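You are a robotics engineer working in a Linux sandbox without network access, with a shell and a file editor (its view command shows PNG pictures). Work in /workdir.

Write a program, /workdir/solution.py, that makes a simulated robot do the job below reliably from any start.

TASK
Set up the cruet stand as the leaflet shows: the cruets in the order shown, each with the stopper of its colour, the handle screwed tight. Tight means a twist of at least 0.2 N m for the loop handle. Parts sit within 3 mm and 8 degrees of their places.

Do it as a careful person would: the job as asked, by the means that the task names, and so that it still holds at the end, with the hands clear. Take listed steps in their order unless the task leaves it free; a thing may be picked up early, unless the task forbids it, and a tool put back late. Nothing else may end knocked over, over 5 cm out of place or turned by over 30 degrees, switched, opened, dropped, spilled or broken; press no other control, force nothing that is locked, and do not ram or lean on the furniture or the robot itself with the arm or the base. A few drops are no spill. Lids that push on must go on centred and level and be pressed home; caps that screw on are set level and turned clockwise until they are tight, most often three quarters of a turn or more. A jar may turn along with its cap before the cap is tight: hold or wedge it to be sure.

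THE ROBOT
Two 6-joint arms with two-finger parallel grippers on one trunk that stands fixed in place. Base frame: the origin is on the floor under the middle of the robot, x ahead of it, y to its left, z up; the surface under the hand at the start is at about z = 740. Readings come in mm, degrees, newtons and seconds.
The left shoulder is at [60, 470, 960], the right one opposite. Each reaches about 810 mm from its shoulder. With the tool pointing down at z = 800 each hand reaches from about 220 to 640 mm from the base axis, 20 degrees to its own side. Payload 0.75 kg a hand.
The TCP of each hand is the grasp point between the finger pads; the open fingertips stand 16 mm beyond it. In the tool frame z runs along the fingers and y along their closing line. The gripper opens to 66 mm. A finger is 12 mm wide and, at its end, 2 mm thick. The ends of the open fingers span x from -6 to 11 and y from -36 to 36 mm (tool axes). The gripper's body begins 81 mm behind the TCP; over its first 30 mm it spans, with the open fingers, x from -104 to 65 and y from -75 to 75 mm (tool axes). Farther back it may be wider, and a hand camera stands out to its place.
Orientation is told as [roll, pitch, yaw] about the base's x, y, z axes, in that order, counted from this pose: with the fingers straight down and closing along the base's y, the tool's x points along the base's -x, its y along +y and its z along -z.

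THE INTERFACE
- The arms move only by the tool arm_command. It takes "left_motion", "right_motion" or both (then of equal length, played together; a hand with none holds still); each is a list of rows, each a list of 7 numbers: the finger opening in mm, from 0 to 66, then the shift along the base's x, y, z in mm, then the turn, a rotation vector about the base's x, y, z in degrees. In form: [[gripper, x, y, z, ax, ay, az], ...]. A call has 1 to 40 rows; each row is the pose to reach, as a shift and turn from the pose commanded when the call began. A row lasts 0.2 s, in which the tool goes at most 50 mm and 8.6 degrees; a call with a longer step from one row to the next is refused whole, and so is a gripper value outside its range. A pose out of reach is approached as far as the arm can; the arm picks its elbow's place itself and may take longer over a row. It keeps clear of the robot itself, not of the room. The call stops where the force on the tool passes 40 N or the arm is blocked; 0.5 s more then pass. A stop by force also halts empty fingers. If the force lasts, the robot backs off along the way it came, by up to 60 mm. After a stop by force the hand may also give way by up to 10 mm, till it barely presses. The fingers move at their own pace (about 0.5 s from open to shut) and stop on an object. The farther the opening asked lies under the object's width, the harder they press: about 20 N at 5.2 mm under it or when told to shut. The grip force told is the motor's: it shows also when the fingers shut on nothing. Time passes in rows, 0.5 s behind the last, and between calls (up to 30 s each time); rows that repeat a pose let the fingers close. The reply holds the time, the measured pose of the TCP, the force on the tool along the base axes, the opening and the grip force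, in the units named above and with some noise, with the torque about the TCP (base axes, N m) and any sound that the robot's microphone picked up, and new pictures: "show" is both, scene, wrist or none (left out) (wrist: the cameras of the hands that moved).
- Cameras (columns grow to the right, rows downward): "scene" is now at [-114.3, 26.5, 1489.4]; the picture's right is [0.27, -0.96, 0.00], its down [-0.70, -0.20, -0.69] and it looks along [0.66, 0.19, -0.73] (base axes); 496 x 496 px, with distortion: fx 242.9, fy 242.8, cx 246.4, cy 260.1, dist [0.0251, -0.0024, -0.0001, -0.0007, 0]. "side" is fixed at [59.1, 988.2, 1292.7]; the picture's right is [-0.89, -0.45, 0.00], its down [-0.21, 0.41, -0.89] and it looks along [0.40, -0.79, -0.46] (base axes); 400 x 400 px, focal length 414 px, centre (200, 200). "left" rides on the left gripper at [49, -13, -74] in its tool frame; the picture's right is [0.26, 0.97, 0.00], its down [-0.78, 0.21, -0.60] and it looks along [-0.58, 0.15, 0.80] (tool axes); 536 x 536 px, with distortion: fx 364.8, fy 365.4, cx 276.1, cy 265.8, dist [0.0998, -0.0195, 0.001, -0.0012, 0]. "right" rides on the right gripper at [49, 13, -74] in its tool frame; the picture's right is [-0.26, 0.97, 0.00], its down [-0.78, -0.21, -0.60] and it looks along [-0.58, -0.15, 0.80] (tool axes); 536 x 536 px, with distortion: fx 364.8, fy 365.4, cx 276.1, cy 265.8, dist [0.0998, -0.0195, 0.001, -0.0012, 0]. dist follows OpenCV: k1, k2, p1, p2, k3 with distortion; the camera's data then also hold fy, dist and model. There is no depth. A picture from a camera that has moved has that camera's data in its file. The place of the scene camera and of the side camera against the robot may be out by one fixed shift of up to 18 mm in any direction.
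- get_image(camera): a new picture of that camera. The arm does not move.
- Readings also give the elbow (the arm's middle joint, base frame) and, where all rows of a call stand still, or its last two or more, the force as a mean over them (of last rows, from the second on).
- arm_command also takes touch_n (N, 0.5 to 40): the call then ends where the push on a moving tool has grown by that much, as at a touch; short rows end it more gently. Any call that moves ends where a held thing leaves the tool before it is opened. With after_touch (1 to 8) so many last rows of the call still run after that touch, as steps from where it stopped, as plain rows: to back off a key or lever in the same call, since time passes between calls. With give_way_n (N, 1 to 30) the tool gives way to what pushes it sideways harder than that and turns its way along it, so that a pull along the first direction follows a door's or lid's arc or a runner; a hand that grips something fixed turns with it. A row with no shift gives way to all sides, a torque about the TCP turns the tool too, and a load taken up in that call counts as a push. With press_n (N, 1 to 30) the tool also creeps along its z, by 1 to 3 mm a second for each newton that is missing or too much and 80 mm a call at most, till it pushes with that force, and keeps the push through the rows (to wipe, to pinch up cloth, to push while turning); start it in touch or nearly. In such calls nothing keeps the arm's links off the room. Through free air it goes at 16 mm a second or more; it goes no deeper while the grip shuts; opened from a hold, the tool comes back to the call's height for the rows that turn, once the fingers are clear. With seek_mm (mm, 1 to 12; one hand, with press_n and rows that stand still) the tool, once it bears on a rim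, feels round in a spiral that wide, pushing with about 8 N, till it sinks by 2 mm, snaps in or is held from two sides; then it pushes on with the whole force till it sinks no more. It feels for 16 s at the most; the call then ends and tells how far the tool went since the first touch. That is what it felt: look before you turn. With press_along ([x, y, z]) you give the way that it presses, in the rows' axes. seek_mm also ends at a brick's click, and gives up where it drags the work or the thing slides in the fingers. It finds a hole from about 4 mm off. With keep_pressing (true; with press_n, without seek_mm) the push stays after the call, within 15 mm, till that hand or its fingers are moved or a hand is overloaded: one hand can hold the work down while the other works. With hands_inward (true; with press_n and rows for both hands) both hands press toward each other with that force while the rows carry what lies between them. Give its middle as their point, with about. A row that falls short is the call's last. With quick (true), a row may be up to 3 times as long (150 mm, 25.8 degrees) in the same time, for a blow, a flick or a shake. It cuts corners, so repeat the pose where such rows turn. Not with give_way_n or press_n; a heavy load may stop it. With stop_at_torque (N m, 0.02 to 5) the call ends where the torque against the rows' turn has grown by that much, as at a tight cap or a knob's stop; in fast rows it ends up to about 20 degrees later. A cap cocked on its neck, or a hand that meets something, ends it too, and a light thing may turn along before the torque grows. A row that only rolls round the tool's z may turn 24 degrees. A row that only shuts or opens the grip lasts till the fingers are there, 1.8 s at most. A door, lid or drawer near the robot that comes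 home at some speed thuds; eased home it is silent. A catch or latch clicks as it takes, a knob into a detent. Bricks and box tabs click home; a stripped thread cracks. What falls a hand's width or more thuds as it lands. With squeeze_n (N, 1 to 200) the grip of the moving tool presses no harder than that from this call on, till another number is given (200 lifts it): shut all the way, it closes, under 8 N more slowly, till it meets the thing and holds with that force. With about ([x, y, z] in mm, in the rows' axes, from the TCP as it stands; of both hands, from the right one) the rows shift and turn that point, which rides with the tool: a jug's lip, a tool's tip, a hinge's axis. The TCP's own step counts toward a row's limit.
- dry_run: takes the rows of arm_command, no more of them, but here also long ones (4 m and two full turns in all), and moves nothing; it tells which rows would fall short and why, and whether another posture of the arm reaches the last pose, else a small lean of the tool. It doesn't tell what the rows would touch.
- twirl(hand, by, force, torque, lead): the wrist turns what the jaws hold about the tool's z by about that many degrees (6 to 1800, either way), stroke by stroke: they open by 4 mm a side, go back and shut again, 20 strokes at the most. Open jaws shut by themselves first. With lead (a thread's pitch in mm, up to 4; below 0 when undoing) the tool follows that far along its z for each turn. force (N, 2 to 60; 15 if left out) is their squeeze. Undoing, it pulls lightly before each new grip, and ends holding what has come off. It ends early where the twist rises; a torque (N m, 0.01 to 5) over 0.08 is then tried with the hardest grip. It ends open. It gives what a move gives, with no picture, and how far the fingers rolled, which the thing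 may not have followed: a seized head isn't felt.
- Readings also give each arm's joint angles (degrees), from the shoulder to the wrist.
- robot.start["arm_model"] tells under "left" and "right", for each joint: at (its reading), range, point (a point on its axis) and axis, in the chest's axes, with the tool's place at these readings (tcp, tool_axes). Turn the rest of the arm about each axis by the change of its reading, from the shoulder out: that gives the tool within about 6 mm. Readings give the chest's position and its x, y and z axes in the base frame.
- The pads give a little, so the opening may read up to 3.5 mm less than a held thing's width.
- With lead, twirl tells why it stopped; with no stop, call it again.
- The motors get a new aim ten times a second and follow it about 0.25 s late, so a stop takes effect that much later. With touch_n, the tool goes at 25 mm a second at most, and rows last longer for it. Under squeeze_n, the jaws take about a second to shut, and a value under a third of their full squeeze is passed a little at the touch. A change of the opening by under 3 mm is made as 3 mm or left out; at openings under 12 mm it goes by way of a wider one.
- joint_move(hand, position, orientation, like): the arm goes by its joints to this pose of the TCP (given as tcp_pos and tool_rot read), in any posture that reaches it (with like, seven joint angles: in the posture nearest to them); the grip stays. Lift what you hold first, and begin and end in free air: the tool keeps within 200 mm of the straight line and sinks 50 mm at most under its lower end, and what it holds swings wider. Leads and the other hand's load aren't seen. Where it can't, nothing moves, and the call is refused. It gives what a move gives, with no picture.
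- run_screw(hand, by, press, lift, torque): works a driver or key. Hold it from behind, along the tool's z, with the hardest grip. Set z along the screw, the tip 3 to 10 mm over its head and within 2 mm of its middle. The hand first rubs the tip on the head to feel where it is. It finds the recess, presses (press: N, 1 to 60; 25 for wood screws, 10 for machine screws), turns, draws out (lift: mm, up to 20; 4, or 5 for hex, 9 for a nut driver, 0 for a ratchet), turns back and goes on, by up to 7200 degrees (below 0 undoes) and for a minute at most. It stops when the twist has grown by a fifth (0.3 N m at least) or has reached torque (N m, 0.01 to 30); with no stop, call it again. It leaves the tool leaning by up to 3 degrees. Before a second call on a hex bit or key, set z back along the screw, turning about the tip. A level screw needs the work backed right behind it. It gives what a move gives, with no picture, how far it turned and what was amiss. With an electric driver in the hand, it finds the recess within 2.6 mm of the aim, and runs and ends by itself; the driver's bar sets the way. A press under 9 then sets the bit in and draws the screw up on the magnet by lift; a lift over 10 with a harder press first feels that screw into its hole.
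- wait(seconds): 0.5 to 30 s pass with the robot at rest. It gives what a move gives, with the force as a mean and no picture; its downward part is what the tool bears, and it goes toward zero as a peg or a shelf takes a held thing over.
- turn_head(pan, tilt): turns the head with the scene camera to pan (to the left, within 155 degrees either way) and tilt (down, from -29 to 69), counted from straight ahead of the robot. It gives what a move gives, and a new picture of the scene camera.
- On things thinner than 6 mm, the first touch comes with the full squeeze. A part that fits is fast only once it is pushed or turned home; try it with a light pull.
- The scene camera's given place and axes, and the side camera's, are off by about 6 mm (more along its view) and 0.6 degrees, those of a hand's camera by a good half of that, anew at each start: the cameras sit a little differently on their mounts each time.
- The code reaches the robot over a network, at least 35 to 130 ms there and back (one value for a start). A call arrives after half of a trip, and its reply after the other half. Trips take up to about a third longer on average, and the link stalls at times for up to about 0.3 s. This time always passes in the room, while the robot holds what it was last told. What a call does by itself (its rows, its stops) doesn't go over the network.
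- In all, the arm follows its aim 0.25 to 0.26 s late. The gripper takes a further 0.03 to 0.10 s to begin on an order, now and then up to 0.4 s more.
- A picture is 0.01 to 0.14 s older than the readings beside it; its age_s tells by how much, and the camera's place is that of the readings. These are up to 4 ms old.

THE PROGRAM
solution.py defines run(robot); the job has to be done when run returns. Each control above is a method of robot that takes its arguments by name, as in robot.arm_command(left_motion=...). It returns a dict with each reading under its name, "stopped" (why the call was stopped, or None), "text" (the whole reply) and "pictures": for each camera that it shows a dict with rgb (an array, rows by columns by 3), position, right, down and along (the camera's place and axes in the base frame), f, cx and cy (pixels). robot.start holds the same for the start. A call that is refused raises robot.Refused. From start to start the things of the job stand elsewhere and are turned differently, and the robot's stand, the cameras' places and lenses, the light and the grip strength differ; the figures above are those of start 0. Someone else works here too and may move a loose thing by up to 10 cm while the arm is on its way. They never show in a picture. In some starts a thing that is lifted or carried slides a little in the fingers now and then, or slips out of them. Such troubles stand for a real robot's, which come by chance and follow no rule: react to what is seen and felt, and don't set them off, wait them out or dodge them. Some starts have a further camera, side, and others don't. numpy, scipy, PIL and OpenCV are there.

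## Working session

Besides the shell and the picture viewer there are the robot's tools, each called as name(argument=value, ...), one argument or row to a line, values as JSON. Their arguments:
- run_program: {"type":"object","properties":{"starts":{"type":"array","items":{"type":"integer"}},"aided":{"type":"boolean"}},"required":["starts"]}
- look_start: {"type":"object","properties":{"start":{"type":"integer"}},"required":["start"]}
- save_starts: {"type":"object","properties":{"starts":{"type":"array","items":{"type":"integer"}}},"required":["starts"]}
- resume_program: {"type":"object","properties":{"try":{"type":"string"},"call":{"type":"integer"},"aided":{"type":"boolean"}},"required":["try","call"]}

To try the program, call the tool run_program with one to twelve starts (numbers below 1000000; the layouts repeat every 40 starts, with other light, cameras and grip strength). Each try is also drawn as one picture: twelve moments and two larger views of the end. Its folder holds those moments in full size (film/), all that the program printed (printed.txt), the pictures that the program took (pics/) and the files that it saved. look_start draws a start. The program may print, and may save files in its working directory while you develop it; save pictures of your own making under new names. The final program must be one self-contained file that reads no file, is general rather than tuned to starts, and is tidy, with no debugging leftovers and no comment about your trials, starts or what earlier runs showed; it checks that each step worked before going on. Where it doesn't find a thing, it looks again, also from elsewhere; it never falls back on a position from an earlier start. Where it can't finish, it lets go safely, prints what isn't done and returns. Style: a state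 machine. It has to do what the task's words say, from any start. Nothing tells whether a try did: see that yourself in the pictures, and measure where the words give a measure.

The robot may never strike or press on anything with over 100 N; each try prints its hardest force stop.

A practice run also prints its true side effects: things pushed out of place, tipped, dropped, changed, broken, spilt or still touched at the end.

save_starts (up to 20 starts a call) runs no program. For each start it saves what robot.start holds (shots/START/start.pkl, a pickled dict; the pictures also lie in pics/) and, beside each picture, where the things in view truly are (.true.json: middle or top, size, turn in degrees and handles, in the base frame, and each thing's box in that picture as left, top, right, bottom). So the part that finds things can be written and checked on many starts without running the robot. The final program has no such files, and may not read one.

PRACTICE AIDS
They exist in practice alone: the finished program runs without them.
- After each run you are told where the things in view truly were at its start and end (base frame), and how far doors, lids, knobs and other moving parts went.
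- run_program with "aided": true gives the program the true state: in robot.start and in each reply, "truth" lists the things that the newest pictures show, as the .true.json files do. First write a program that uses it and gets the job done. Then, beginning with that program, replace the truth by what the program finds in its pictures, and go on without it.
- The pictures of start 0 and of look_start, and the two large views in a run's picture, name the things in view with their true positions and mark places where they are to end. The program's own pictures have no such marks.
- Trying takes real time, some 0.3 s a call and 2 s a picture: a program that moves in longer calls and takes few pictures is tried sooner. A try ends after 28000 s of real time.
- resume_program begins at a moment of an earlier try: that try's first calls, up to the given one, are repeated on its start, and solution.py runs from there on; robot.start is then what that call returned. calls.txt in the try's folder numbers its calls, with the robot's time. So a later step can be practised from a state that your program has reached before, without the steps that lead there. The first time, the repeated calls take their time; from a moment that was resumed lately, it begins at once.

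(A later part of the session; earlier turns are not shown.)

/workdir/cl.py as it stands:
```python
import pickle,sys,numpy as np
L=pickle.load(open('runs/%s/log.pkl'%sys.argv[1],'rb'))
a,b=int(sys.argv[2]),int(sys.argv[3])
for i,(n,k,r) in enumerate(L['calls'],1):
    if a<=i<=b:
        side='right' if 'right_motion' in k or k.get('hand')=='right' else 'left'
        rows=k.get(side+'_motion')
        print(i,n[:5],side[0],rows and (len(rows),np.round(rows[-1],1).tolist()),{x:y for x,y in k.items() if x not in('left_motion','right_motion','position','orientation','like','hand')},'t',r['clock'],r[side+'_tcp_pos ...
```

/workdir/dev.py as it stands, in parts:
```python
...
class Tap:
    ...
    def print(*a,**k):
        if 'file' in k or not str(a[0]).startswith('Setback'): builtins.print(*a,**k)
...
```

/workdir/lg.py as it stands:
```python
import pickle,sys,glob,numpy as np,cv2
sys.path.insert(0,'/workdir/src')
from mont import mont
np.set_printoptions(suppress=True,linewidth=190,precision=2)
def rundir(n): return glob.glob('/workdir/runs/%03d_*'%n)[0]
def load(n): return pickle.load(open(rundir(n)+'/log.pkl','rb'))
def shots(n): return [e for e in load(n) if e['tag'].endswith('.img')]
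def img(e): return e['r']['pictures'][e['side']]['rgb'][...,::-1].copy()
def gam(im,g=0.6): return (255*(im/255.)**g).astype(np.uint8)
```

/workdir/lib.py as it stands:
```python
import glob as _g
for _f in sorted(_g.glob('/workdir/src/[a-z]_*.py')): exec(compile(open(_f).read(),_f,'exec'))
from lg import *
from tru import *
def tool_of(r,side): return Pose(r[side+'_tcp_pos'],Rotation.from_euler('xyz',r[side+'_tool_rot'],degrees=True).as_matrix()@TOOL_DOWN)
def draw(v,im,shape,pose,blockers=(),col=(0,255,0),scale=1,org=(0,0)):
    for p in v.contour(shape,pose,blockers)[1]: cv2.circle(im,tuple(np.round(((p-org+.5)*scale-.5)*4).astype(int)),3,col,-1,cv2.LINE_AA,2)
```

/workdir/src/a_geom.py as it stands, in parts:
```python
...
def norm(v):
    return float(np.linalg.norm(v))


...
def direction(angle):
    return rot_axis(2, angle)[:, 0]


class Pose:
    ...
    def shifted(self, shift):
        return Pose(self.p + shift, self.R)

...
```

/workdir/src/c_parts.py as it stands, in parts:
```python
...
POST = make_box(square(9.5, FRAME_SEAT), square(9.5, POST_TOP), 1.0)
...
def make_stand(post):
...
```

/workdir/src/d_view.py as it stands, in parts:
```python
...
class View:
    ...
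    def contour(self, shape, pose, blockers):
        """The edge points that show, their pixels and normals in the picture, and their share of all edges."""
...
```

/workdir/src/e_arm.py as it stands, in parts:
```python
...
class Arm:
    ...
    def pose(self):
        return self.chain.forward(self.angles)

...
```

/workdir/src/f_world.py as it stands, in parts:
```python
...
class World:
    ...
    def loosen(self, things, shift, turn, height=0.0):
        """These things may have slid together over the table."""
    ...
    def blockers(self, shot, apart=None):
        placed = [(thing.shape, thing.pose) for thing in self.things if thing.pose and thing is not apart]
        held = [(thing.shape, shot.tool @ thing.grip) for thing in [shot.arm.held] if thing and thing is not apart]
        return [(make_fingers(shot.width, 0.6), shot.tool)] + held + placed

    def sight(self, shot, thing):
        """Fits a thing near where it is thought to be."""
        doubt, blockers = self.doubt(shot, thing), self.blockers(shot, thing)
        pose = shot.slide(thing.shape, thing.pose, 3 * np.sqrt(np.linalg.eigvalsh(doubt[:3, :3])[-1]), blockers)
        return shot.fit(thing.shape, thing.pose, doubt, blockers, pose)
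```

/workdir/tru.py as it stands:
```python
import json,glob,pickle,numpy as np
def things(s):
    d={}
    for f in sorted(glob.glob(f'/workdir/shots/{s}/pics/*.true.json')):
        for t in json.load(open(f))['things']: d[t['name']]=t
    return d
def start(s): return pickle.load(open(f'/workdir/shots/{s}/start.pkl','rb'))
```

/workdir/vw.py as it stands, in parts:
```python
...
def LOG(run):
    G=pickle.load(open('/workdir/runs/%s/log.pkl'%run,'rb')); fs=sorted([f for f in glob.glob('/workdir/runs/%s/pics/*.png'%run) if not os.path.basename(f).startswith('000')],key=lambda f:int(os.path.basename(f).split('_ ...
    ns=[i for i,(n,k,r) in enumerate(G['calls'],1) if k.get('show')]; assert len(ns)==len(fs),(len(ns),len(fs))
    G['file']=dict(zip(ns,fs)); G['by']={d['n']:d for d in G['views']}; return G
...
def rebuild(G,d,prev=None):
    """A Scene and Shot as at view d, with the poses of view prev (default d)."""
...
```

View /workdir/runs/033_start16/film.png

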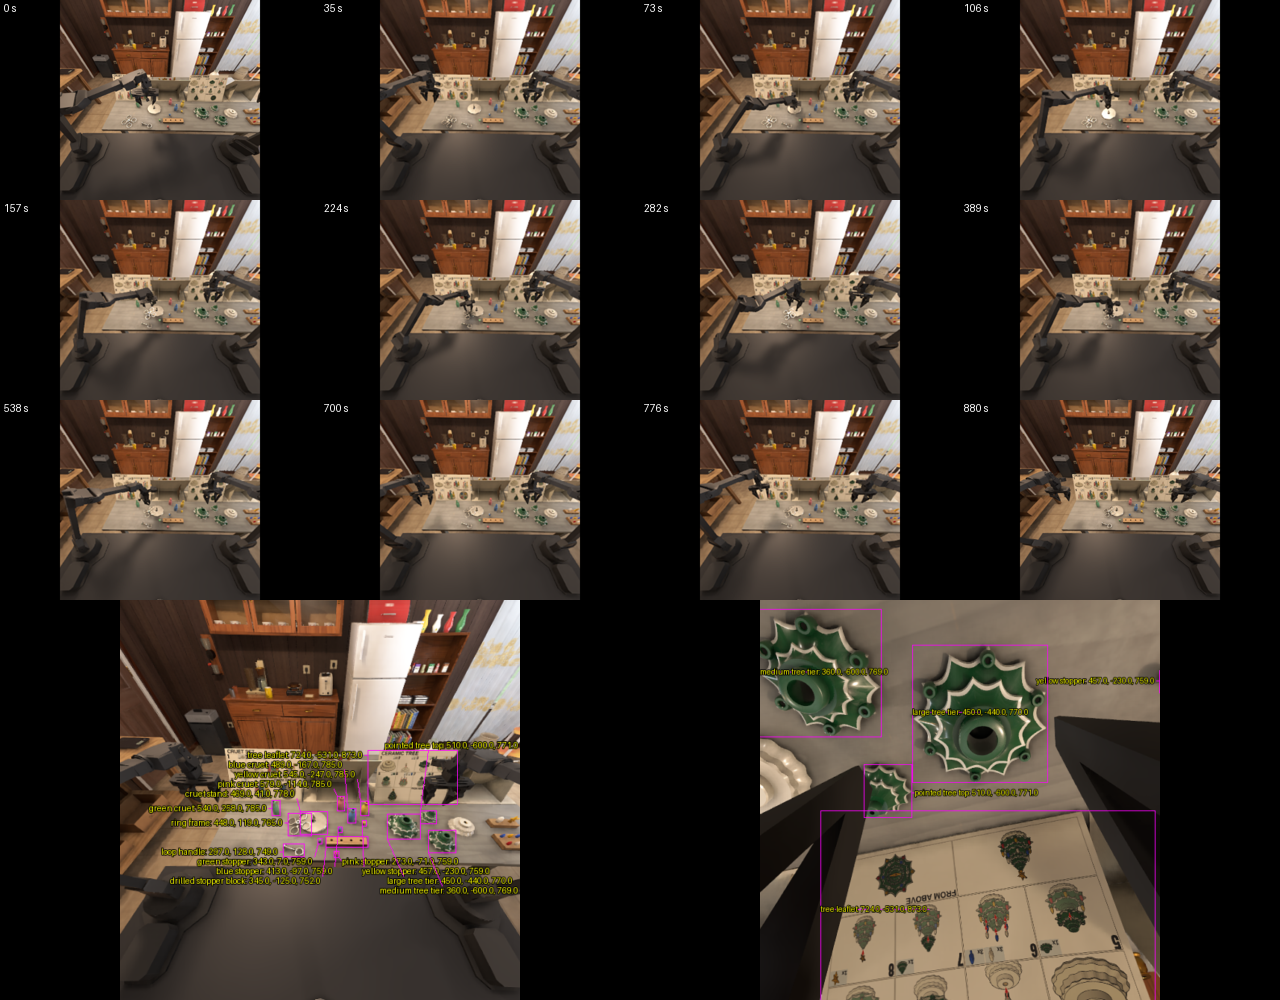

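```bash
cd /workdir && cat tr.sh; W=200 ./tr.sh 033_start16 70 150; cat vw.py; python3 cl.py 033_start16 66 90
```

```text
#!/bin/bash
# tr.sh RUN from to : trace lines between two call numbers
awk -F'[/ ]' -v a=${2:-0} -v b=${3:-99999} '$1>=a && $1<=b' runs/$1/trace.txt | cut -c1-${W:-190}
70/23 -- insert T[432, 126] y24 t0 z882
72/24    held frame 0.64 0.50 [-0.   0.  -0.1 -0.   0.  -0. ]
74/25    held frame 0.62 0.49 [-0. -0. -0.  0.  0.  0.]
74/25    missed stand (0.11 0.50 False [-0.5 -5.9 -1.9 -0.8 -0.1 -0. ])
79/25    entry frame [ 0.3 -0.3 39.2]
80/25    entered frame [ 0.4 -1.4 28.2]
81/25    down frame [-0.  -0.2 -6.9]
82/26    held frame 0.60 0.46 [ 0. -0. -0. -0. -0. -0.]
82/26    in frame [-0.2 -0.  -7.2] 0.04
87/27    missed green cruet (0.45 1.00 True [ 6.8  1.2  7.6  0.1 -0.5  0.2])
88/27    after T[427, 112] y20 t13 z739 [431.4 110.1 786.7] False stand T[469, 41] y25 t0 z740 ([437.5 112.7 740.1] 18.82)
88/27 == MOVE frame left 15 0 cost 5.29 from [431.4 110.1 786.7]  to None None T[427, 112] y20 t13 z739
101/30 -- grip T[427, 112] y20 t13 z739
101/30    grip frame [ 0.4 -0.3  0.7] [-0.3  0.   0.1]
103/30 !! SETBACK the fingers closed to 0.0 mm on the frame
103/30 -- recover T[427, 112] y20 t13 z739
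108/31 == MOVE frame left 0 0 cost 5.96 from [430.7 109.7 784.5]  to None None T[427, 112] y20 t13 z739
116/34 -- grip T[427, 112] y20 t13 z739
116/34    grip frame [-0.4 -0.3  0.3] [0.2 0.  0. ]
118/34 !! SETBACK the fingers closed to 0.0 mm on the frame
118/34 -- recover T[425, 118] y25 t13 z740
123/35    missed stand (0.12 0.53 False [-5.3 -5.1 -2.8 -0.2  0.7  1.4])
123/35 == MOVE frame left 25 180 cost 7.02 from [430.5 110.7 783.4]  to None None T[425, 118] y25 t13 z740
127/37    missed stand (0.11 0.59 False [ 0.   4.6 -1.9 -0.3 -0.7  4.1])
127/37    find stand None
127/37    lost stand (0.12 0.60 False [ 1.5  5.  -0.4  0.2 -0.3  3.5])
127/37    missed frame (0.08 0.62 False [ 0.3  0.5 -1.   0.3 -0.3 -0.6])
139/38 -- grip T[425, 118] y25 t13 z740
139/38    grip frame [-0.  -0.9 -0.3] [ 0.  -0.2  0.1]
141/38 !! SETBACK the fingers closed to 0.0 mm on the frame
141/38 -- recover T[421, 119] y18 t11 z739
146/39 -- survey 
from lib import *
import sys,os
def LOG(run):
    G=pickle.load(open('/workdir/runs/%s/log.pkl'%run,'rb')); fs=sorted([f for f in glob.glob('/workdir/runs/%s/pics/*.png'%run) if not os.path.basename(f).startswith('000')],key=lambda f:int(os.path.basename(f).split('_')[0]))
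    ns=[i for i,(n,k,r) in enumerate(G['calls'],1) if k.get('show')]; assert len(ns)==len(fs),(len(ns),len(fs))
    G['file']=dict(zip(ns,fs)); G['by']={d['n']:d for d in G['views']}; return G
def picture(G,d): return dict(d['pic'],rgb=cv2.imread(G['file'][d['n']])[...,::-1].copy())
def mkview(G,d): return View(picture(G,d),Pose(*d['cam']))
def overlay(G,d,size=536,marks=True):
    v=mkview(G,d); im=gam(v.rgb[...,::-1].copy(),.8); sc=size/536; im=cv2.resize(im,None,fx=sc,fy=sc,interpolation=cv2.INTER_CUBIC if sc>1 else cv2.INTER_AREA)
    items=[(SHAPES[k.split()[-1]],Pose(*p)) for k,p in d['poses'].items()]; F=(make_fingers(d['w'],.6),Pose(*d['tool']))
    if marks:
        for s,p in items: draw(v,im,s,p,[F]+[o for o in items if o[1] is not p],scale=sc)
    return im
def rebuild(G,d,prev=None):
    """A Scene and Shot as at view d, with the poses of view prev (default d)."""
    arm=Arm.__new__(Arm); arm.side=d['side']; arm.chain=Chain(arm.side); arm.mount=Pose(*d['mount']); arm.reading=arm.anchor=d['q']; arm.width=d['w']; arm.local=np.zeros(6); arm.held=None
    arm.offset=arm.chain.inverse(Pose(*d['tool']),d['q'])-d['q']
    things={}
    for k,p in (prev or d)['poses'].items():
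        w=k.split(); t=things[k]=Thing(w[-1],w[0] if len(w)>1 else None); t.pose=Pose(*p)
    sc=Scene([arm],list(things.values())); sc.table_colour[arm]=d['table']; sc.wall=G['maps'][3]; sc.clutter,sc.on_table,sc.leaflets=G['maps'][:3]
    sc.covariance[:6,:6]*=.02
    for t in things.values(): sc.rest(t,t.pose,1.5,2)
    shot=Shot(arm,picture(G,d))
    if d['held']: t=arm.held=things[d['held']]; t.grip=shot.tool.inverse()@Pose(*d['poses'][d['held']]); t.pose=None
    return sc,shot,things
if __name__=='__main__':
    G=LOG(sys.argv[1]); a,b=int(sys.argv[2]),int(sys.argv[3]); size=int(sys.argv[4]) if len(sys.argv)>4 else 450
    ds=[d for d in G['views'] if a<=d['n']<=b]
    mont([overlay(G,d,size,len(sys.argv)<=5) for d in ds],'v/a.jpg',min(len(ds),max(1,1400//size)),None,['%d %s'%(d['n'],d['tag']) for d in ds])
66 arm_c l (3, [0.0, 0.0, 0.0, 0.0, 0.0, 0.0, 0.0]) {} t 120.4 [338.7, 310.0, 761.2] F [0.8, 0.6, 5.8] M [0.07, 0.3, -0.04] w 23.2 33.5 q6 -124.7  
67 arm_c l (4, [0.0, 3.5, -1.6, 49.0, -0.6, -1.3, -0.1]) {} t 121.9 [335.5, 312.3, 796.5] F [-1.4, -0.5, -7.3] M [-0.01, -0.2, 0.08] w 23.2 32.7 q6 -119.9  
68 arm_c l (1, [0.0, 0.0, 0.0, 0.0, 0.0, 0.0, 0.0]) {'show': 'wrist'} t 122.7 [335.8, 312.3, 796.8] F [-0.7, -0.7, -7.8] M [-0.03, -0.21, 0.07] w 23.2 32.9 q6 -119.9  
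69 arm_c l (6, [0.0, -4.1, 1.6, 66.9, 0.2, 0.4, -0.3]) {} t 124.7 [332.3, 312.9, 864.5] F [-0.9, 0.2, -6.8] M [-0.05, -0.15, 0.06] w 23.2 32.9 q6 -113.9  
70 arm_c l (36, [0.0, 93.5, -182.6, 30.3, 1.7, 2.6, 142.4]) {} t 132.6 [432.0, 130.7, 900.5] F [-8.1, 8.6, -3.2] M [-0.18, -0.08, -0.03] w 23.2 33.0 q6 72.5  
71 arm_c l (4, [0.0, -1.0, -0.0, -35.2, -0.2, -0.2, -0.0]) {} t 134.0 [433.5, 127.3, 870.9] F [2.3, -1.4, 2.9] M [0.16, 0.15, 0.09] w 23.2 33.1 q6 74.0  
72 arm_c l (1, [0.0, 0.0, 0.0, 0.0, 0.0, 0.0, 0.0]) {'show': 'wrist'} t 134.8 [433.4, 127.4, 870.5] F [1.3, -1.7, 2.7] M [0.11, 0.2, 0.08] w 23.2 33.1 q6 74.0  
73 arm_c l (3, [0.0, 1.1, 3.4, -25.7, 0.0, 0.2, 0.6]) {} t 136.2 [431.6, 130.1, 844.2] F [1.4, -1.2, 2.2] M [0.12, 0.18, 0.07] w 23.1 32.9 q6 75.5  
74 arm_c l (1, [0.0, 0.0, 0.0, 0.0, 0.0, 0.0, 0.0]) {'show': 'wrist'} t 137.1 [431.5, 130.2, 843.4] F [1.8, -2.8, 1.7] M [0.15, 0.16, 0.06] w 23.1 33.0 q6 75.5  
75 arm_c l (2, [0.0, -2.9, -19.2, -3.1, -0.3, 0.4, -4.7]) {} t 138.2 [427.2, 117.2, 834.9] F [-6.8, 7.9, 0.8] M [0.21, 0.07, 0.06] w 23.1 33.5 q6 72.1  
76 arm_c l (2, [0.0, 6.5, -2.7, 35.4, -2.9, -2.6, 0.3]) {} t 139.5 [430.0, 114.8, 847.5] F [1.6, -2.6, -4.8] M [0.11, 0.11, 0.11] w 23.1 32.7 q6 72.0  
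77 arm_c l (2, [0.0, -2.6, 3.6, -31.6, 2.5, 2.2, 0.0]) {} t 140.5 [430.3, 116.3, 838.2] F [-8.0, 8.1, -0.6] M [-0.17, -0.03, -0.01] w 23.1 32.9 q6 72.0  
78 arm_c l (2, [0.0, -0.9, -2.5, -2.9, 0.1, 0.1, -0.3]) {} t 141.6 [430.3, 115.5, 837.3] F [-6.5, 7.8, -0.7] M [-0.07, 0.05, 0.01] w 23.1 33.4 q6 72.2  
79 arm_c l (2, [0.0, -0.1, -0.9, -2.0, 0.1, 0.1, -0.1]) {} t 142.6 [430.9, 114.4, 835.7] F [-7.9, 8.6, -1.0] M [-0.17, -0.15, -0.07] w 23.1 32.3 q6 71.9  
80 arm_c l (6, [0.0, 0.0, -0.0, -12.2, 0.8, 0.7, -0.0]) {'touch_n': 9} t 144.4 [431.2, 113.1, 824.8] F [-6.9, 9.3, -1.3] M [-0.13, -0.15, -0.07] w 23.1 32.6 q6 71.9  
81 arm_c l (15, [0.0, -1.7, 6.3, -38.6, -0.3, -0.8, 0.3]) {'touch_n': 9} t 148.1 [430.7, 115.3, 790.0] F [1.1, -3.0, 2.9] M [0.17, 0.17, 0.07] w 23.1 33.1 q6 74.0  
82 arm_c l (1, [0.0, 0.0, 0.0, 0.0, 0.0, 0.0, 0.0]) {'show': 'wrist'} t 148.9 [430.5, 115.5, 789.7] F [1.3, -2.2, 2.3] M [0.17, 0.13, 0.09] w 23.1 33.1 q6 74.0  
83 joint l None {} t 149.8 [429.8, 116.1, 786.4] F [-1.3, -0.8, 1.8] M [-0.08, -0.1, -0.04] w 23.1 33.0 q6 74.1  
84 arm_c l (3, [38.0, 3.1, -3.7, 9.5, -1.1, -0.8, 0.2]) {} t 151.3 [429.6, 116.5, 786.0] F [1.2, -2.2, -0.4] M [0.23, 0.08, 0.03] w 38.1 0.1 q6 74.0  
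85 arm_c l (5, [38.0, 0.8, -2.3, 56.8, -1.1, -0.6, -0.2]) {} t 152.9 [428.1, 117.1, 828.0] F [-1.5, 2.6, -5.1] M [-0.12, -0.16, -0.09] w 38.1 0.1 q6 72.1  
86 arm_c l (3, [66.0, 0.0, 0.0, 0.0, 0.0, 0.0, 0.0]) {} t 154.3 [428.7, 116.7, 828.9] F [1.7, -2.2, -5.0] M [-0.02, 0.02, -0.01] w 66.0 0.2 q6 72.2  
87 arm_c l (1, [66.0, 0.0, 0.0, 0.0, 0.0, 0.0, 0.0]) {'show': 'wrist'} t 155.2 [428.8, 116.5, 829.3] F [2.5, -2.6, -3.3] M [-0.02, -0.02, 0.01] w 66.0 0.0 q6 72.2  
88 arm_c l (6, [66.0, -2.7, 2.2, 60.0, 0.2, 0.3, -0.2]) {} t 157.3 [428.0, 115.5, 886.6] F [-0.3, 0.7, -4.4] M [-0.15, -0.2, -0.04] w 66.0 0.0 q6 69.5  
89 arm_c l (3, [66.0, -2.4, -3.1, 12.0, -0.4, -0.7, 0.7]) {} t 158.5 [427.2, 112.4, 900.8] F [4.7, -5.1, -2.0] M [0.12, 0.16, 0.05] w 66.0 0.1 q6 70.3  
90 arm_c l (1, [66.0, 0.0, 0.0, 0.0, 0.0, 0.0, 0.0]) {'show': 'wrist'} t 159.4 [426.8, 112.4, 901.6] F [4.3, -4.7, -2.7] M [0.07, 0.12, 0.02] w 66.0 0.1 q6 70.3  
```

```bash
cd /workdir && python3 vw.py 033_start16 57 90 450 && python3 - <<'E'
import pickle
G=pickle.load(open('/workdir/runs/033_start16/log.pkl','rb'))
for i,(n,k,r) in enumerate(G['calls'],1):
    if 55<=i<=90:
        for t in r.get('truth',[]):
            if t['name']=='cruet stand': print(i,[round(v) for v in t['centre']],round(t['yaw']))
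E
```

```text
55 [432, 124, 778] 26
56 [432, 124, 778] 26
57 [432, 124, 778] 26
58 [469, 41, 778] 25
59 [469, 41, 778] 25
60 [469, 41, 778] 25
61 [469, 41, 778] 25
62 [469, 41, 778] 25
63 [469, 41, 778] 25
64 [469, 41, 778] 25
65 [469, 41, 778] 25
66 [469, 41, 778] 25
67 [469, 41, 778] 25
68 [469, 41, 778] 25
69 [469, 41, 778] 25
70 [469, 41, 778] 25
71 [469, 41, 778] 25
72 [469, 41, 778] 25
73 [469, 41, 778] 25
74 [469, 41, 778] 25
75 [469, 41, 778] 25
76 [469, 41, 778] 25
77 [469, 41, 778] 25
78 [469, 41, 778] 25
79 [469, 41, 778] 25
80 [469, 41, 778] 25
81 [469, 41, 778] 25
82 [469, 41, 778] 25
83 [469, 41, 778] 25
84 [469, 41, 778] 25
85 [469, 41, 778] 25
86 [469, 41, 778] 25
87 [469, 41, 778] 25
88 [469, 41, 778] 25
89 [469, 41, 778] 25
90 [469, 41, 778] 25
```

View /workdir/v/a.jpg

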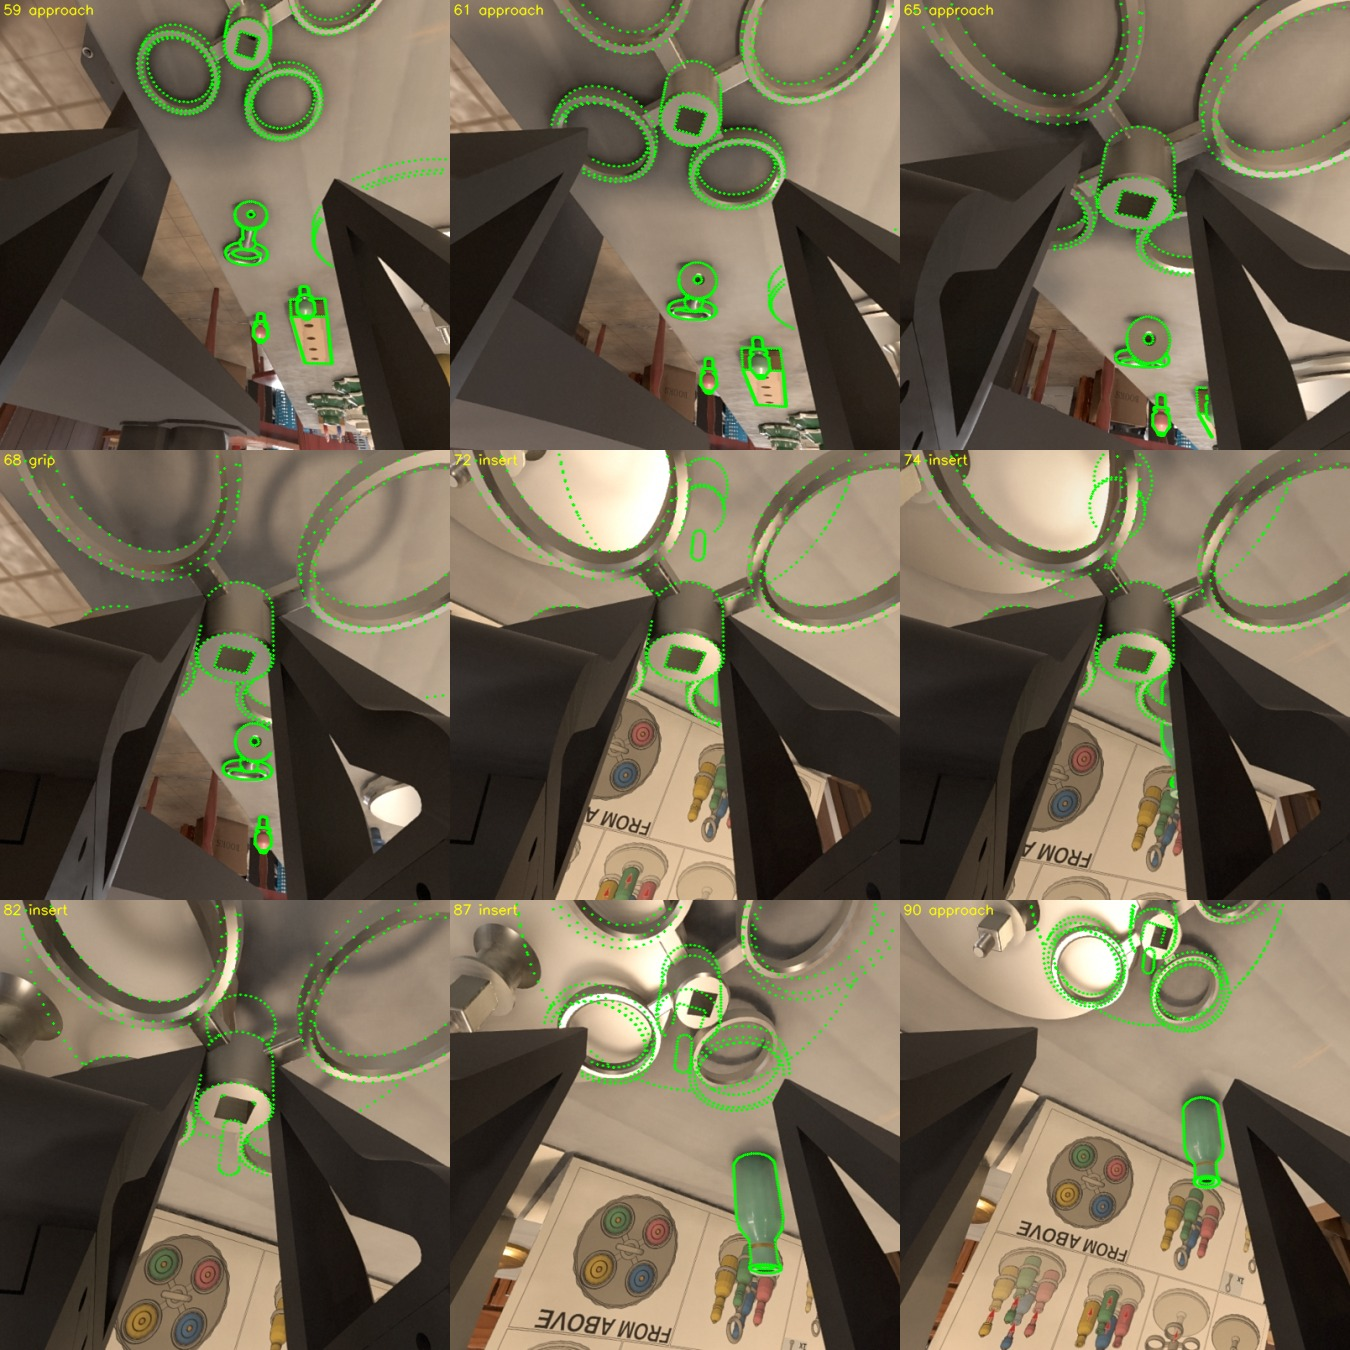

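```bash
cd /workdir && cat slips.py; python3 slips.py 03 | tail -20; cat > t44.py <<'E'
import pickle,glob,numpy as np
for f in sorted(glob.glob('runs/0[23]*/log.pkl')):
    try: G=pickle.load(open(f,'rb'))
    except Exception as e: continue
    if not isinstance(G,dict) or 'calls' not in G: continue
    last={};lastn={}
    for i,(n,k,r) in enumerate(G['calls'],1):
        for t in r.get('truth',[]):
            c=np.array(t['centre']); nm=t['name']
            if nm in last and np.linalg.norm(c-last[nm])>15 and abs(c[2]-last[nm][2])<2 and lastn[nm]>=i-1:
                tc=[np.array(r[s+'_tcp_pos']) for s in('left','right')]; d=min(np.linalg.norm(x-c) for x in tc); d0=min(np.linalg.norm(x-last[nm]) for x in tc)
                if d>60 and d0>60: print(f.split('/')[1],i,'t%.0f'%r['clock'],nm,last[nm].round(),'->',c.round(),'d %.0f'%np.linalg.norm(c-last[nm]),'hand %.0f %.0f'%(d0,d),len(G['calls']))
            last[nm]=c; lastn[nm]=i
E
python3 t44.py
```

```text
import pickle,glob,sys,numpy as np
from lib import *
for d in sorted(glob.glob('runs/%s_*/log.pkl'%(sys.argv[1] if sys.argv[1:] else '0[2-9]?'))):
    L=pickle.load(open(d,'rb')); C=L['calls']; held=None
    views={v['n']:v for v in L['views']}
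    for i,(n,k,r) in enumerate(C):
        if r['stopped'] and 'held thing' in r['stopped']:
            side='right' if 'right_motion' in k else 'left'
            def tr(j,name): return next((t for t in C[min(j,len(C)-1)][2].get('truth',[]) if t['name']==name),None)
            T=C[i-1][2].get('truth',[]); p0=np.array(C[i-1][2][side+'_tcp_pos'])
            if not T: continue
            t0=min(T,key=lambda t:norm(t['centre']-p0)); nm=t0['name']
            g=max(j for j in range(i) if C[j][2][side+'_finger_force']<5)
            R=Rotation.from_euler('xyz',r[side+'_tool_rot'],degrees=True).as_matrix()@TOOL_DOWN
            print(d[5:-8],i+1,nm,'since grip %.1f-%.1f'%(C[i-1][2]['clock']-C[g+1][2]['clock'],r['clock']-C[g+1][2]['clock']),r['stopped'][11:17],'of',len(k[side+'_motion']),'tcp',p0.round(),np.round(r[side+'_tcp_pos']),'x',R[:,0].round(1),'z',R[:,2].round(1),'F',C[i-1][2][side+'_finger_force'])
            print('     ',*[(lambda t:t and (np.round(t['centre']).astype(int).tolist(),t['tilt']))(tr(j,nm)) for j in (i-1,i,i+1,i+2,i+6)])
032_start4 57 t112 cruet stand [447. 129. 778.] -> [457.  73. 778.] d 57 hand 218 267 698
033_start16 58 t110 cruet stand [432. 124. 778.] -> [469.  41. 778.] d 91 hand 225 310 524
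```

```bash
cd /workdir && python3 slips.py | cut -c1-200 | tail -30; sed -i 's/ and lastn\[nm\]>=i-1//; s/if d>60 and d0>60: print(f.split(.\/.)\[1\],i,/if d>100 and d0>100: print(f.split("\/")[1],lastn[nm],i,/' t44.py; python3 t44.py
```

```text
022_start4 194 yellow cruet since grip 2.2-4.5 row 6  of 6 tcp [ 463. -197.  863.] [ 463. -198.  929.] x [-0.5  0.5 -0.7] z [ 0.4 -0.5 -0.8] F 33.0
      ([465, -197, 821], 0) ([506, -153, 759], 90) ([506, -153, 759], 90) ([506, -153, 759], 90) ([506, -153, 759], 90)
022_start5 173 blue cruet since grip 4.3-6.8 row 7  of 9 tcp [498. 346. 930.] [473. 176. 944.] x [-0.9  0.5 -0.1] z [ 0.1 -0.  -1. ] F 30.8
      ([498, 348, 887], 1) ([403, 230, 759], 90) ([403, 230, 759], 90) ([403, 230, 759], 90) ([403, 230, 759], 90)
027_start32 99 ring frame since grip 0.0-1.9 row 4  of 4 tcp [584. 289. 759.] [583. 290. 796.] x [-0.3  0.9 -0. ] z [ 0. -0. -1.] F 32.7
      ([582, 293, 751], 0) ([581, 295, 751], 0) ([581, 295, 751], 0) ([581, 295, 751], 0) ([581, 295, 751], 0)
027_start32 325 blue cruet since grip 0.0-1.8 row 4  of 4 tcp [ 588. -219.  832.] [ 588. -218.  872.] x [-0.8 -0.5 -0.3] z [ 0.3  0.2 -0.9] F 33.1
      ([590, -217, 786], 1) ([589, -217, 785], 0) ([589, -217, 785], 0) ([589, -217, 785], 0) ([589, -217, 785], 0)
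027_start4 187 pink cruet since grip -1.0-0.0 row 1  of 1 tcp [ 414. -116.  866.] [ 414. -116.  870.] x [-0.4  0.6 -0.6] z [ 0.3 -0.6 -0.8] F 0.0
      ([424, -118, 789], 11) ([481, -127, 759], 90) ([484, -135, 759], 90) ([484, -135, 759], 90) ([484, -135, 759], 90)
027_start6 503 loop handle since grip 0.0-1.8 row 4  of 4 tcp [462. -61. 758.] [462. -61. 797.] x [-0.5  0.7 -0.6] z [ 0.4 -0.4 -0.8] F 33.2
      ([463, -73, 749], 96) ([462, -71, 749], 96) ([462, -71, 749], 96) ([462, -71, 749], 96) ([462, -71, 749], 96)
027_start6 550 loop handle since grip 2.1-4.2 row 5  of 7 tcp [448. -65. 782.] [449. -64. 839.] x [ 0.5 -0.7 -0.4] z [-0.2  0.3 -0.9] F 33.0
      ([453, -75, 772], 95) ([436, -50, 749], 96) ([436, -50, 749], 96) ([436, -50, 749], 96) ([436, -50, 749], 96)
027_start6 630 loop handle since grip 2.1-4.3 row 6  of 7 tcp [463. -50. 779.] [466. -52. 858.] x [-0.5  0.7 -0.5] z [ 0.3 -0.4 -0.9] F 32.8
      ([464, -61, 770], 99) ([446, -29, 749], 96) ([446, -29, 749], 96) ([446, -29, 749], 96) ([446, -29, 749], 96)
031_start4 68 ring frame since grip 0.0-1.9 row 4  of 4 tcp [496. 322. 761.] [496. 322. 801.] x [-0.4 -0.9 -0.2] z [ 0.1  0.2 -1. ] F 32.7
      ([497, 320, 751], 0) ([495, 320, 751], 0) ([495, 320, 751], 0) ([495, 320, 751], 0) ([495, 320, 751], 0)
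032_start4 69 ring frame since grip 0.0-2.3 row 4  of 4 tcp [497. 323. 761.] [492. 321. 799.] x [-0.4 -0.9 -0.2] z [ 0.1  0.2 -1. ] F 33.4
      ([496, 320, 751], 0) ([493, 317, 751], 0) ([493, 317, 751], 0) ([493, 317, 751], 0) ([493, 317, 751], 0)
032_start6 75 blue cruet since grip 2.3-4.4 row 5  of 6 tcp [297. 118. 870.] [296. 118. 926.] x [ 0.   1.  -0.2] z [-0.  -0.2 -1. ] F 33.2
      ([297, 118, 823], 0) ([177, 248, 514], 58) ([-5089, -8142, -60027], 127) ([-5089, -8142, -60027], 127) ([-5089, -8142, -60027], 127)
033_start11 116 blue cruet since grip 0.0-1.9 row 4  of 4 tcp [ 442. -114.  832.] [ 442. -113.  865.] x [-0.3  0.7 -0.7] z [ 0.3 -0.6 -0.8] F 25.4
      ([449, -116, 785], 0) ([447, -114, 785], 0) ([447, -114, 785], 0) ([447, -114, 785], 0) ([447, -114, 785], 0)
032_start4 56 57 t112 cruet stand [447. 129. 778.] -> [457.  73. 778.] d 57 hand 218 267 698
033_start16 57 58 t110 cruet stand [432. 124. 778.] -> [469.  41. 778.] d 91 hand 225 310 524
```

```bash
cd /workdir && cat > t44.py <<'E'
import pickle,glob,numpy as np
for f in sorted(glob.glob('runs/0[23]*/log.pkl')):
    try: G=pickle.load(open(f,'rb'))
    except Exception as e: continue
    if not isinstance(G,dict) or 'calls' not in G: continue
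    last={};lastn={};C=G['calls']
    for i,(n,k,r) in enumerate(C,1):
        for t in r.get('truth',[]):
            c=np.array(t['centre']); nm=t['name']
            if nm in last and np.linalg.norm(c-last[nm])>12:
                span=C[lastn[nm]-1:i]
                near=min(np.linalg.norm(np.array(x[2][s+'_tcp_pos'])-p) for x in span for s in('left','right') for p in (c,last[nm]))
                held=any(x[2][s+'_finger_force']>5 and min(np.linalg.norm(np.array(x[2][s+'_tcp_pos'])-p) for p in (c,last[nm]))<110 for x in span for s in('left','right'))
                if not held: print(f.split('/')[1],lastn[nm],i,'t%.0f'%r['clock'],nm,last[nm].round(),'->',c.round(),'d %.0f'%np.linalg.norm(c-last[nm]),'near %.0f'%near,len(C))
            last[nm]=c; lastn[nm]=i
E
python3 t44.py | cut -c1-150 | head -70; W=170 ./tr.sh 033_start2 495 540; W=170 ./tr.sh 033_start13 240 300;  W=170 ./tr.sh 033_start13 370 440
```

```text
021_start0 393 394 t590 loop handle [470. 149. 791.] -> [470. 149. 809.] d 18 near 16 686
021_start0 394 395 t591 loop handle [470. 149. 809.] -> [468. 148. 791.] d 18 near 16 686
027_start1 518 519 t779 loop handle [424. 333. 791.] -> [424. 333. 810.] d 19 near 10 628
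027_start1 519 520 t781 loop handle [424. 333. 810.] -> [430. 330. 791.] d 20 near 15 628
027_start4 186 187 t284 green stopper [497. -57. 759.] -> [532.  23. 750.] d 88 near 148 188
027_start5 394 395 t618 green stopper [400. -57. 759.] -> [458. -64. 753.] d 59 near 64 571
027_start5 395 396 t618 green stopper [458. -64. 753.] -> [491. -68. 751.] d 33 near 86 571
027_start7 45 46 t93 cruet stand [554. 195. 778.] -> [552. 274. 778.] d 79 near 40 710
032_start4 56 57 t112 cruet stand [447. 129. 778.] -> [457.  73. 778.] d 57 near 109 698
032_start6 75 76 t138 blue cruet [177. 248. 514.] -> [ -5089.  -8142. -60027.] d 61346 near 447 247
032_start8 87 88 t159 loop handle [371. 314. 791.] -> [371. 315. 815.] d 24 near 8 516
032_start8 88 89 t160 loop handle [371. 315. 815.] -> [371. 315. 791.] d 24 near 20 516
032_start9 145 146 t248 loop handle [370. 277. 791.] -> [370. 277. 816.] d 25 near 18 690
032_start9 146 147 t249 loop handle [370. 277. 816.] -> [370. 277. 791.] d 25 near 29 690
033_start0 401 402 t652 loop handle [452. 332. 791.] -> [450. 333. 815.] d 24 near 11 499
033_start0 402 403 t653 loop handle [450. 333. 815.] -> [450. 333. 791.] d 24 near 11 499
033_start1 660 661 t1014 loop handle [424. 333. 791.] -> [425. 333. 810.] d 19 near 10 743
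033_start1 661 662 t1015 loop handle [425. 333. 810.] -> [427. 335. 792.] d 18 near 15 743
033_start13 404 405 t607 yellow stopper [ 436. -383.  759.] -> [ 526. -391.  750.] d 91 near 55 630
033_start16 57 58 t110 cruet stand [432. 124. 778.] -> [469.  41. 778.] d 91 near 103 524
033_start16 299 300 t502 ring frame [424. 116. 764.] -> [423. 118. 924.] d 160 near 5 524
033_start16 300 301 t503 ring frame [423. 118. 924.] -> [445. 122. 764.] d 162 near 5 524
033_start2 507 508 t837 loop handle [515. 328. 791.] -> [513. 327. 812.] d 21 near 8 661
033_start2 508 509 t838 loop handle [513. 327. 812.] -> [508. 381. 749.] d 83 near 17 661
496/111 -- grip T[337, 66] y103 t96 z730
496/111    grip handle [-0.5  0.1  0.8] [ 0.1  0.  -0.1]
499/112    held handle 0.47 0.63 [ 0.2  0.3  0.1 -2.7 -0.3  0.4]
500/112 -- carry T[336, 68] y103 t96 z831
501/112 -- set_down T[513, 328] y2 t1 z838
503/113    held handle 0.54 0.62 [-0.2  1.1  0.1 -0.7 -0.1  0.7]
510/114    missed handle (0.12 0.56 False [ 1.5 -2.2 -5.6  0.   1.3  2.2])
510/114    find handle (0.76 [ 503.6 -271.   753.8] True)
511/114    after T[508, 381] y24 t96 z729 [ 459.4 -255.3  751.3] False stand T[397, 223] y166 t0 z740 ([400.  219.9 740.4] 72.72)
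511/114 == MOVE handle right 72 0 cost 10.75 from [ 459.4 -255.3  751.3] lying to [440.  72. 740.] False T[508, 381] y24 t96 z729
514/115    missed handle (0.05 0.94 False [-26.2 -33.3  -2.7  -1.2   1.9   2.7])
514/115    find handle None
514/115    lost handle (0.05 0.93 False [-27.  -33.4  -0.1  -0.2   0.4   3.2])
514/115 -- survey 
535/125    find handle (0.76 [529.  327.8 753.8] True)
535/125 == MOVE handle left -51 180 cost 9.26 from [511.4 375.8 748.2] lying to [516. 324. 740.] False T[508, 381] y24 t96 z729
255/62 -- withdraw T[351, 15] y-94 t0 z740
256/62 == MOVE green stopper left 28 0 cost 4.90 from [353.2  10.6 760. ]  to None None T[351, 15] y-94 t0 z740
295/65 -- withdraw T[351, 15] y-94 t0 z740
296/65 == MOVE green stopper right 28 105 cost 5.30 from [353.2  10.6 760. ]  to None None T[351, 15] y-94 t0 z740
380/84 -- grip T[289, -37] y-52 t0 z740
380/84    grip blue stopper [-0.1 -0.3 -0.4] [-0.1 -0.1  0.1]
383/85    held blue stopper 0.41 0.88 [ 0.1 -0.3 -0.3 -0.1  0.4  0. ]
384/85 -- carry T[287, -32] y-52 t1 z842
385/85 -- insert T[472, 97] y-52 t1 z935
387/86    held blue stopper 0.43 0.87 [ 0.   0.  -0.1 -0.   0.1 -0. ]
389/87    held blue stopper 0.38 0.85 [ 0.4 -0.4 -0.7  0.1  0.6  0. ]
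391/87    entry blue stopper [ 0.4  0.  16.9]
392/87    entered blue stopper [-1.4  2.4  3.7]
394/87    down blue stopper [-1.9  1.3 -0.3]
395/88    held blue stopper 0.40 0.71 [-0.1  0.3  0.2  0.4 -0.1 -0. ]
395/88    in blue stopper [-1.3  0.9 -0.1] 2.05
401/89    after T[473, 97] y-52 t0 z832 [475.9  91.8 851.8] True stand T[428, 87] y-34 t0 z740 ([431.2  81.5 740.2] 57.39)
401/89 == MOVE yellow stopper right 28 285 cost 4.54 from [ 434.1 -388.   760. ]  to None None T[436, -383] y-128 t0 z740
406/91    missed yellow stopper (0.02 1.00 False [ 0.3 -1.   0.2 -0.1  0.2 -0.1])
406/91    find yellow stopper (1.08 [ 507.4 -397.5  747.5] True)
406/91 -- withdraw T[528, -391] y-97 t90 z736
407/91 == MOVE yellow stopper right 55 0 cost 17.77 from [ 527.1 -398.3  749.7] lying to [390.7 -25.2 747.5] True T[528, -391] y-97 t90 z736
429/94 -- grip T[528, -391] y-97 t90 z736
429/94    grip yellow stopper [-0.9  0.9  1. ] [-1.2 -0.7  0.5]
432/95    held yellow stopper 0.50 0.82 [ 2.1  0.1  1.3 -0.1  0.5 -1.5]
433/95 -- carry T[522, -387] y-99 t88 z838
434/95 -- set_down T[371, -28] y98 t80 z834
436/96    held yellow stopper 0.52 0.82 [ 0.2 -0.3  0.3 -0.5 -0.4 -0.6]
```

```bash
cd /workdir && cat lib.py | head -30; cat > t45.py <<'E'
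from vw import *
import sys
rng=np.random.default_rng(0)
out=[]
for run in sys.argv[1:]:
    G=LOG(run); V=G['views']
    for k,d in enumerate(V):
        if d['tag']!='insert' or not d['held']: continue
        nth=0 if V[k-1]['tag']!='insert' else 1 if V[k-2]['tag']!='insert' else 2
        if nth==2: continue
        if d['held'].split()[-1] in('cruet','stopper') and rng.random()<.5: continue
        for trial in range(3):
            sc,shot,T=rebuild(G,d); st=T['stand']; st.shape=make_stand(POST)
            group=[t for t in T.values() if t.pose and norm(t.pose.p[:2]-st.pose.p[:2])<60]
            shift=direction(rng.uniform(0,360))*rng.uniform(25,100)*(trial>0)
            shot.arm.offset0=shot.arm.offset
            if trial:
                # the seat was aimed at the model: move the picture's truth = move the model and keep it under the hand is not possible, so shift the model only
                for t in group: t.pose=t.pose.shifted(shift)
                sc.loosen(group,5,5)
            res={}
            for t in group:
                s=sc.sight(shot,t); n=len(shot.contour(t.shape,s.pose,sc.blockers(shot,t))[0]); res[t.name]=(s.match,s.share,n)
            out.append((run,d['n'],d['held'],nth,trial,norm(shift),res))
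pickle.dump(out,open('t45_%s.pkl'%sys.argv[1],'wb'))
E
(timeout 560 python3 t45.py 033_start0 033_start1 033_start2 033_start3 033_start11 032_start4 032_start5 032_start7 & timeout 560 python3 t45.py 033_start13 033_start14 033_start15 033_start17 032_start8 032_start9 032_start10 032_start12; wait); ls t45_*
```

```text
import glob as _g
for _f in sorted(_g.glob('/workdir/src/[a-z]_*.py')): exec(compile(open(_f).read(),_f,'exec'))
from lg import *
from tru import *
def tool_of(r,side): return Pose(r[side+'_tcp_pos'],Rotation.from_euler('xyz',r[side+'_tool_rot'],degrees=True).as_matrix()@TOOL_DOWN)
def draw(v,im,shape,pose,blockers=(),col=(0,255,0),scale=1,org=(0,0)):
    for p in v.contour(shape,pose,blockers)[1]: cv2.circle(im,tuple(np.round(((p-org+.5)*scale-.5)*4).astype(int)),3,col,-1,cv2.LINE_AA,2)
t45_033_start0.pkl
t45_033_start13.pkl
```

```bash
cd /workdir && cat > t46.py <<'E'
import pickle,glob,numpy as np
np.set_printoptions(suppress=True,precision=2,linewidth=200)
O=sum([pickle.load(open(f,'rb')) for f in glob.glob('t45_*.pkl')],[])
for kind in('frame','cruet','stopper','handle'):
  for nth in(0,1):
    for neg in(0,1):
        R=[o for o in O if o[2].split()[-1]==kind and o[3]==nth and (o[4]>0)==neg]
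        st=np.array([o[6]['stand'] for o in R])
        al=np.array([sum(m*n for m,s,n in o[6].values())/sum(n for m,s,n in o[6].values()) for o in R])
        q=[0,5,50] if not neg else [50,95,100]
        fr=np.array([o[6]['frame'] for o in R if 'frame' in o[6]] or [[0,0,0]])
        print(kind,nth,'neg' if neg else 'pos',len(R),'stand m',np.percentile(st[:,0],q),'share',np.percentile(st[:,1],[0,50]),'frame m',np.percentile(fr[:,0],q),'all',np.percentile(al,q))
E
python3 t46.py
```

```text
frame 0 pos 16 stand m [0.44 0.46 0.48] share [0.61 0.66] frame m [0. 0. 0.] all [0.44 0.46 0.48]
frame 0 neg 32 stand m [0.06 0.19 0.28] share [0.07 0.39] frame m [0. 0. 0.] all [0.06 0.19 0.28]
frame 1 pos 16 stand m [0.43 0.46 0.51] share [0.5  0.58] frame m [0. 0. 0.] all [0.43 0.46 0.51]
frame 1 neg 32 stand m [0.04 0.22 0.26] share [0.09 0.29] frame m [0. 0. 0.] all [0.04 0.22 0.26]Traceback (most recent call last):
  File "/workdir/t46.py", line 9, in <module>
    al=np.array([sum(m*n for m,s,n in o[6].values())/sum(n for m,s,n in o[6].values()) for o in R])
                 ~~~~~~~~~~~~~~~~~~~~~~~~~~~~~~~~~~~^~~~~~~~~~~~~~~~~~~~~~~~~~~~~~~~~~
ZeroDivisionError: float division by zero
```

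```bash
cd /workdir && sed -i 's|/sum(n for m,s,n in o\[6\].values())|/(5+sum(n for m,s,n in o[6].values()))|' t46.py && python3 t46.py
```

```text
frame 0 pos 16 stand m [0.44 0.46 0.48] share [0.61 0.66] frame m [0. 0. 0.] all [0.43 0.45 0.48]
frame 0 neg 32 stand m [0.06 0.19 0.28] share [0.07 0.39] frame m [0. 0. 0.] all [0.06 0.17 0.25]
frame 1 pos 16 stand m [0.43 0.46 0.51] share [0.5  0.58] frame m [0. 0. 0.] all [0.42 0.45 0.5 ]
frame 1 neg 32 stand m [0.04 0.22 0.26] share [0.09 0.29] frame m [0. 0. 0.] all [0.04 0.2  0.23]
cruet 0 pos 40 stand m [0.   0.   0.44] share [0.  0.1] frame m [0.   0.   0.53] all [0.   0.   0.52]
cruet 0 neg 80 stand m [0.05 0.23 0.42] share [0.   0.17] frame m [0.08 0.3  0.35] all [0.09 0.27 0.33]
cruet 1 pos 28 stand m [0.   0.   0.43] share [0.   0.12] frame m [0.   0.34 0.58] all [0.39 0.43 0.53]
cruet 1 neg 56 stand m [0.08 0.29 0.35] share [0.   0.12] frame m [0.09 0.49 0.56] all [0.12 0.35 0.47]
stopper 0 pos 34 stand m [0.   0.   0.41] share [0.   0.09] frame m [0.   0.   0.52] all [0.43 0.43 0.5 ]
stopper 0 neg 68 stand m [0.04 0.2  0.31] share [0.   0.07] frame m [0.08 0.37 0.51] all [0.15 0.28 0.49]
stopper 1 pos 39 stand m [0.   0.   0.43] share [0.   0.09] frame m [0.   0.26 0.52] all [0.4  0.42 0.5 ]
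stopper 1 neg 78 stand m [0.08 0.22 0.44] share [0.   0.21] frame m [0.1  0.34 0.52] all [0.14 0.31 0.44]
handle 0 pos 16 stand m [0.46 0.47 0.58] share [0.16 0.2 ] frame m [0.49 0.51 0.54] all [0.47 0.48 0.52]
handle 0 neg 32 stand m [0.11 0.22 0.27] share [0.03 0.28] frame m [0.11 0.26 0.42] all [0.16 0.23 0.34]
handle 1 pos 16 stand m [0.42 0.42 0.55] share [0.16 0.19] frame m [0.48 0.5  0.53] all [0.47 0.47 0.51]
handle 1 neg 32 stand m [0.1  0.22 0.27] share [0.08 0.3 ] frame m [0.11 0.31 0.39] all [0.16 0.32 0.33]
```

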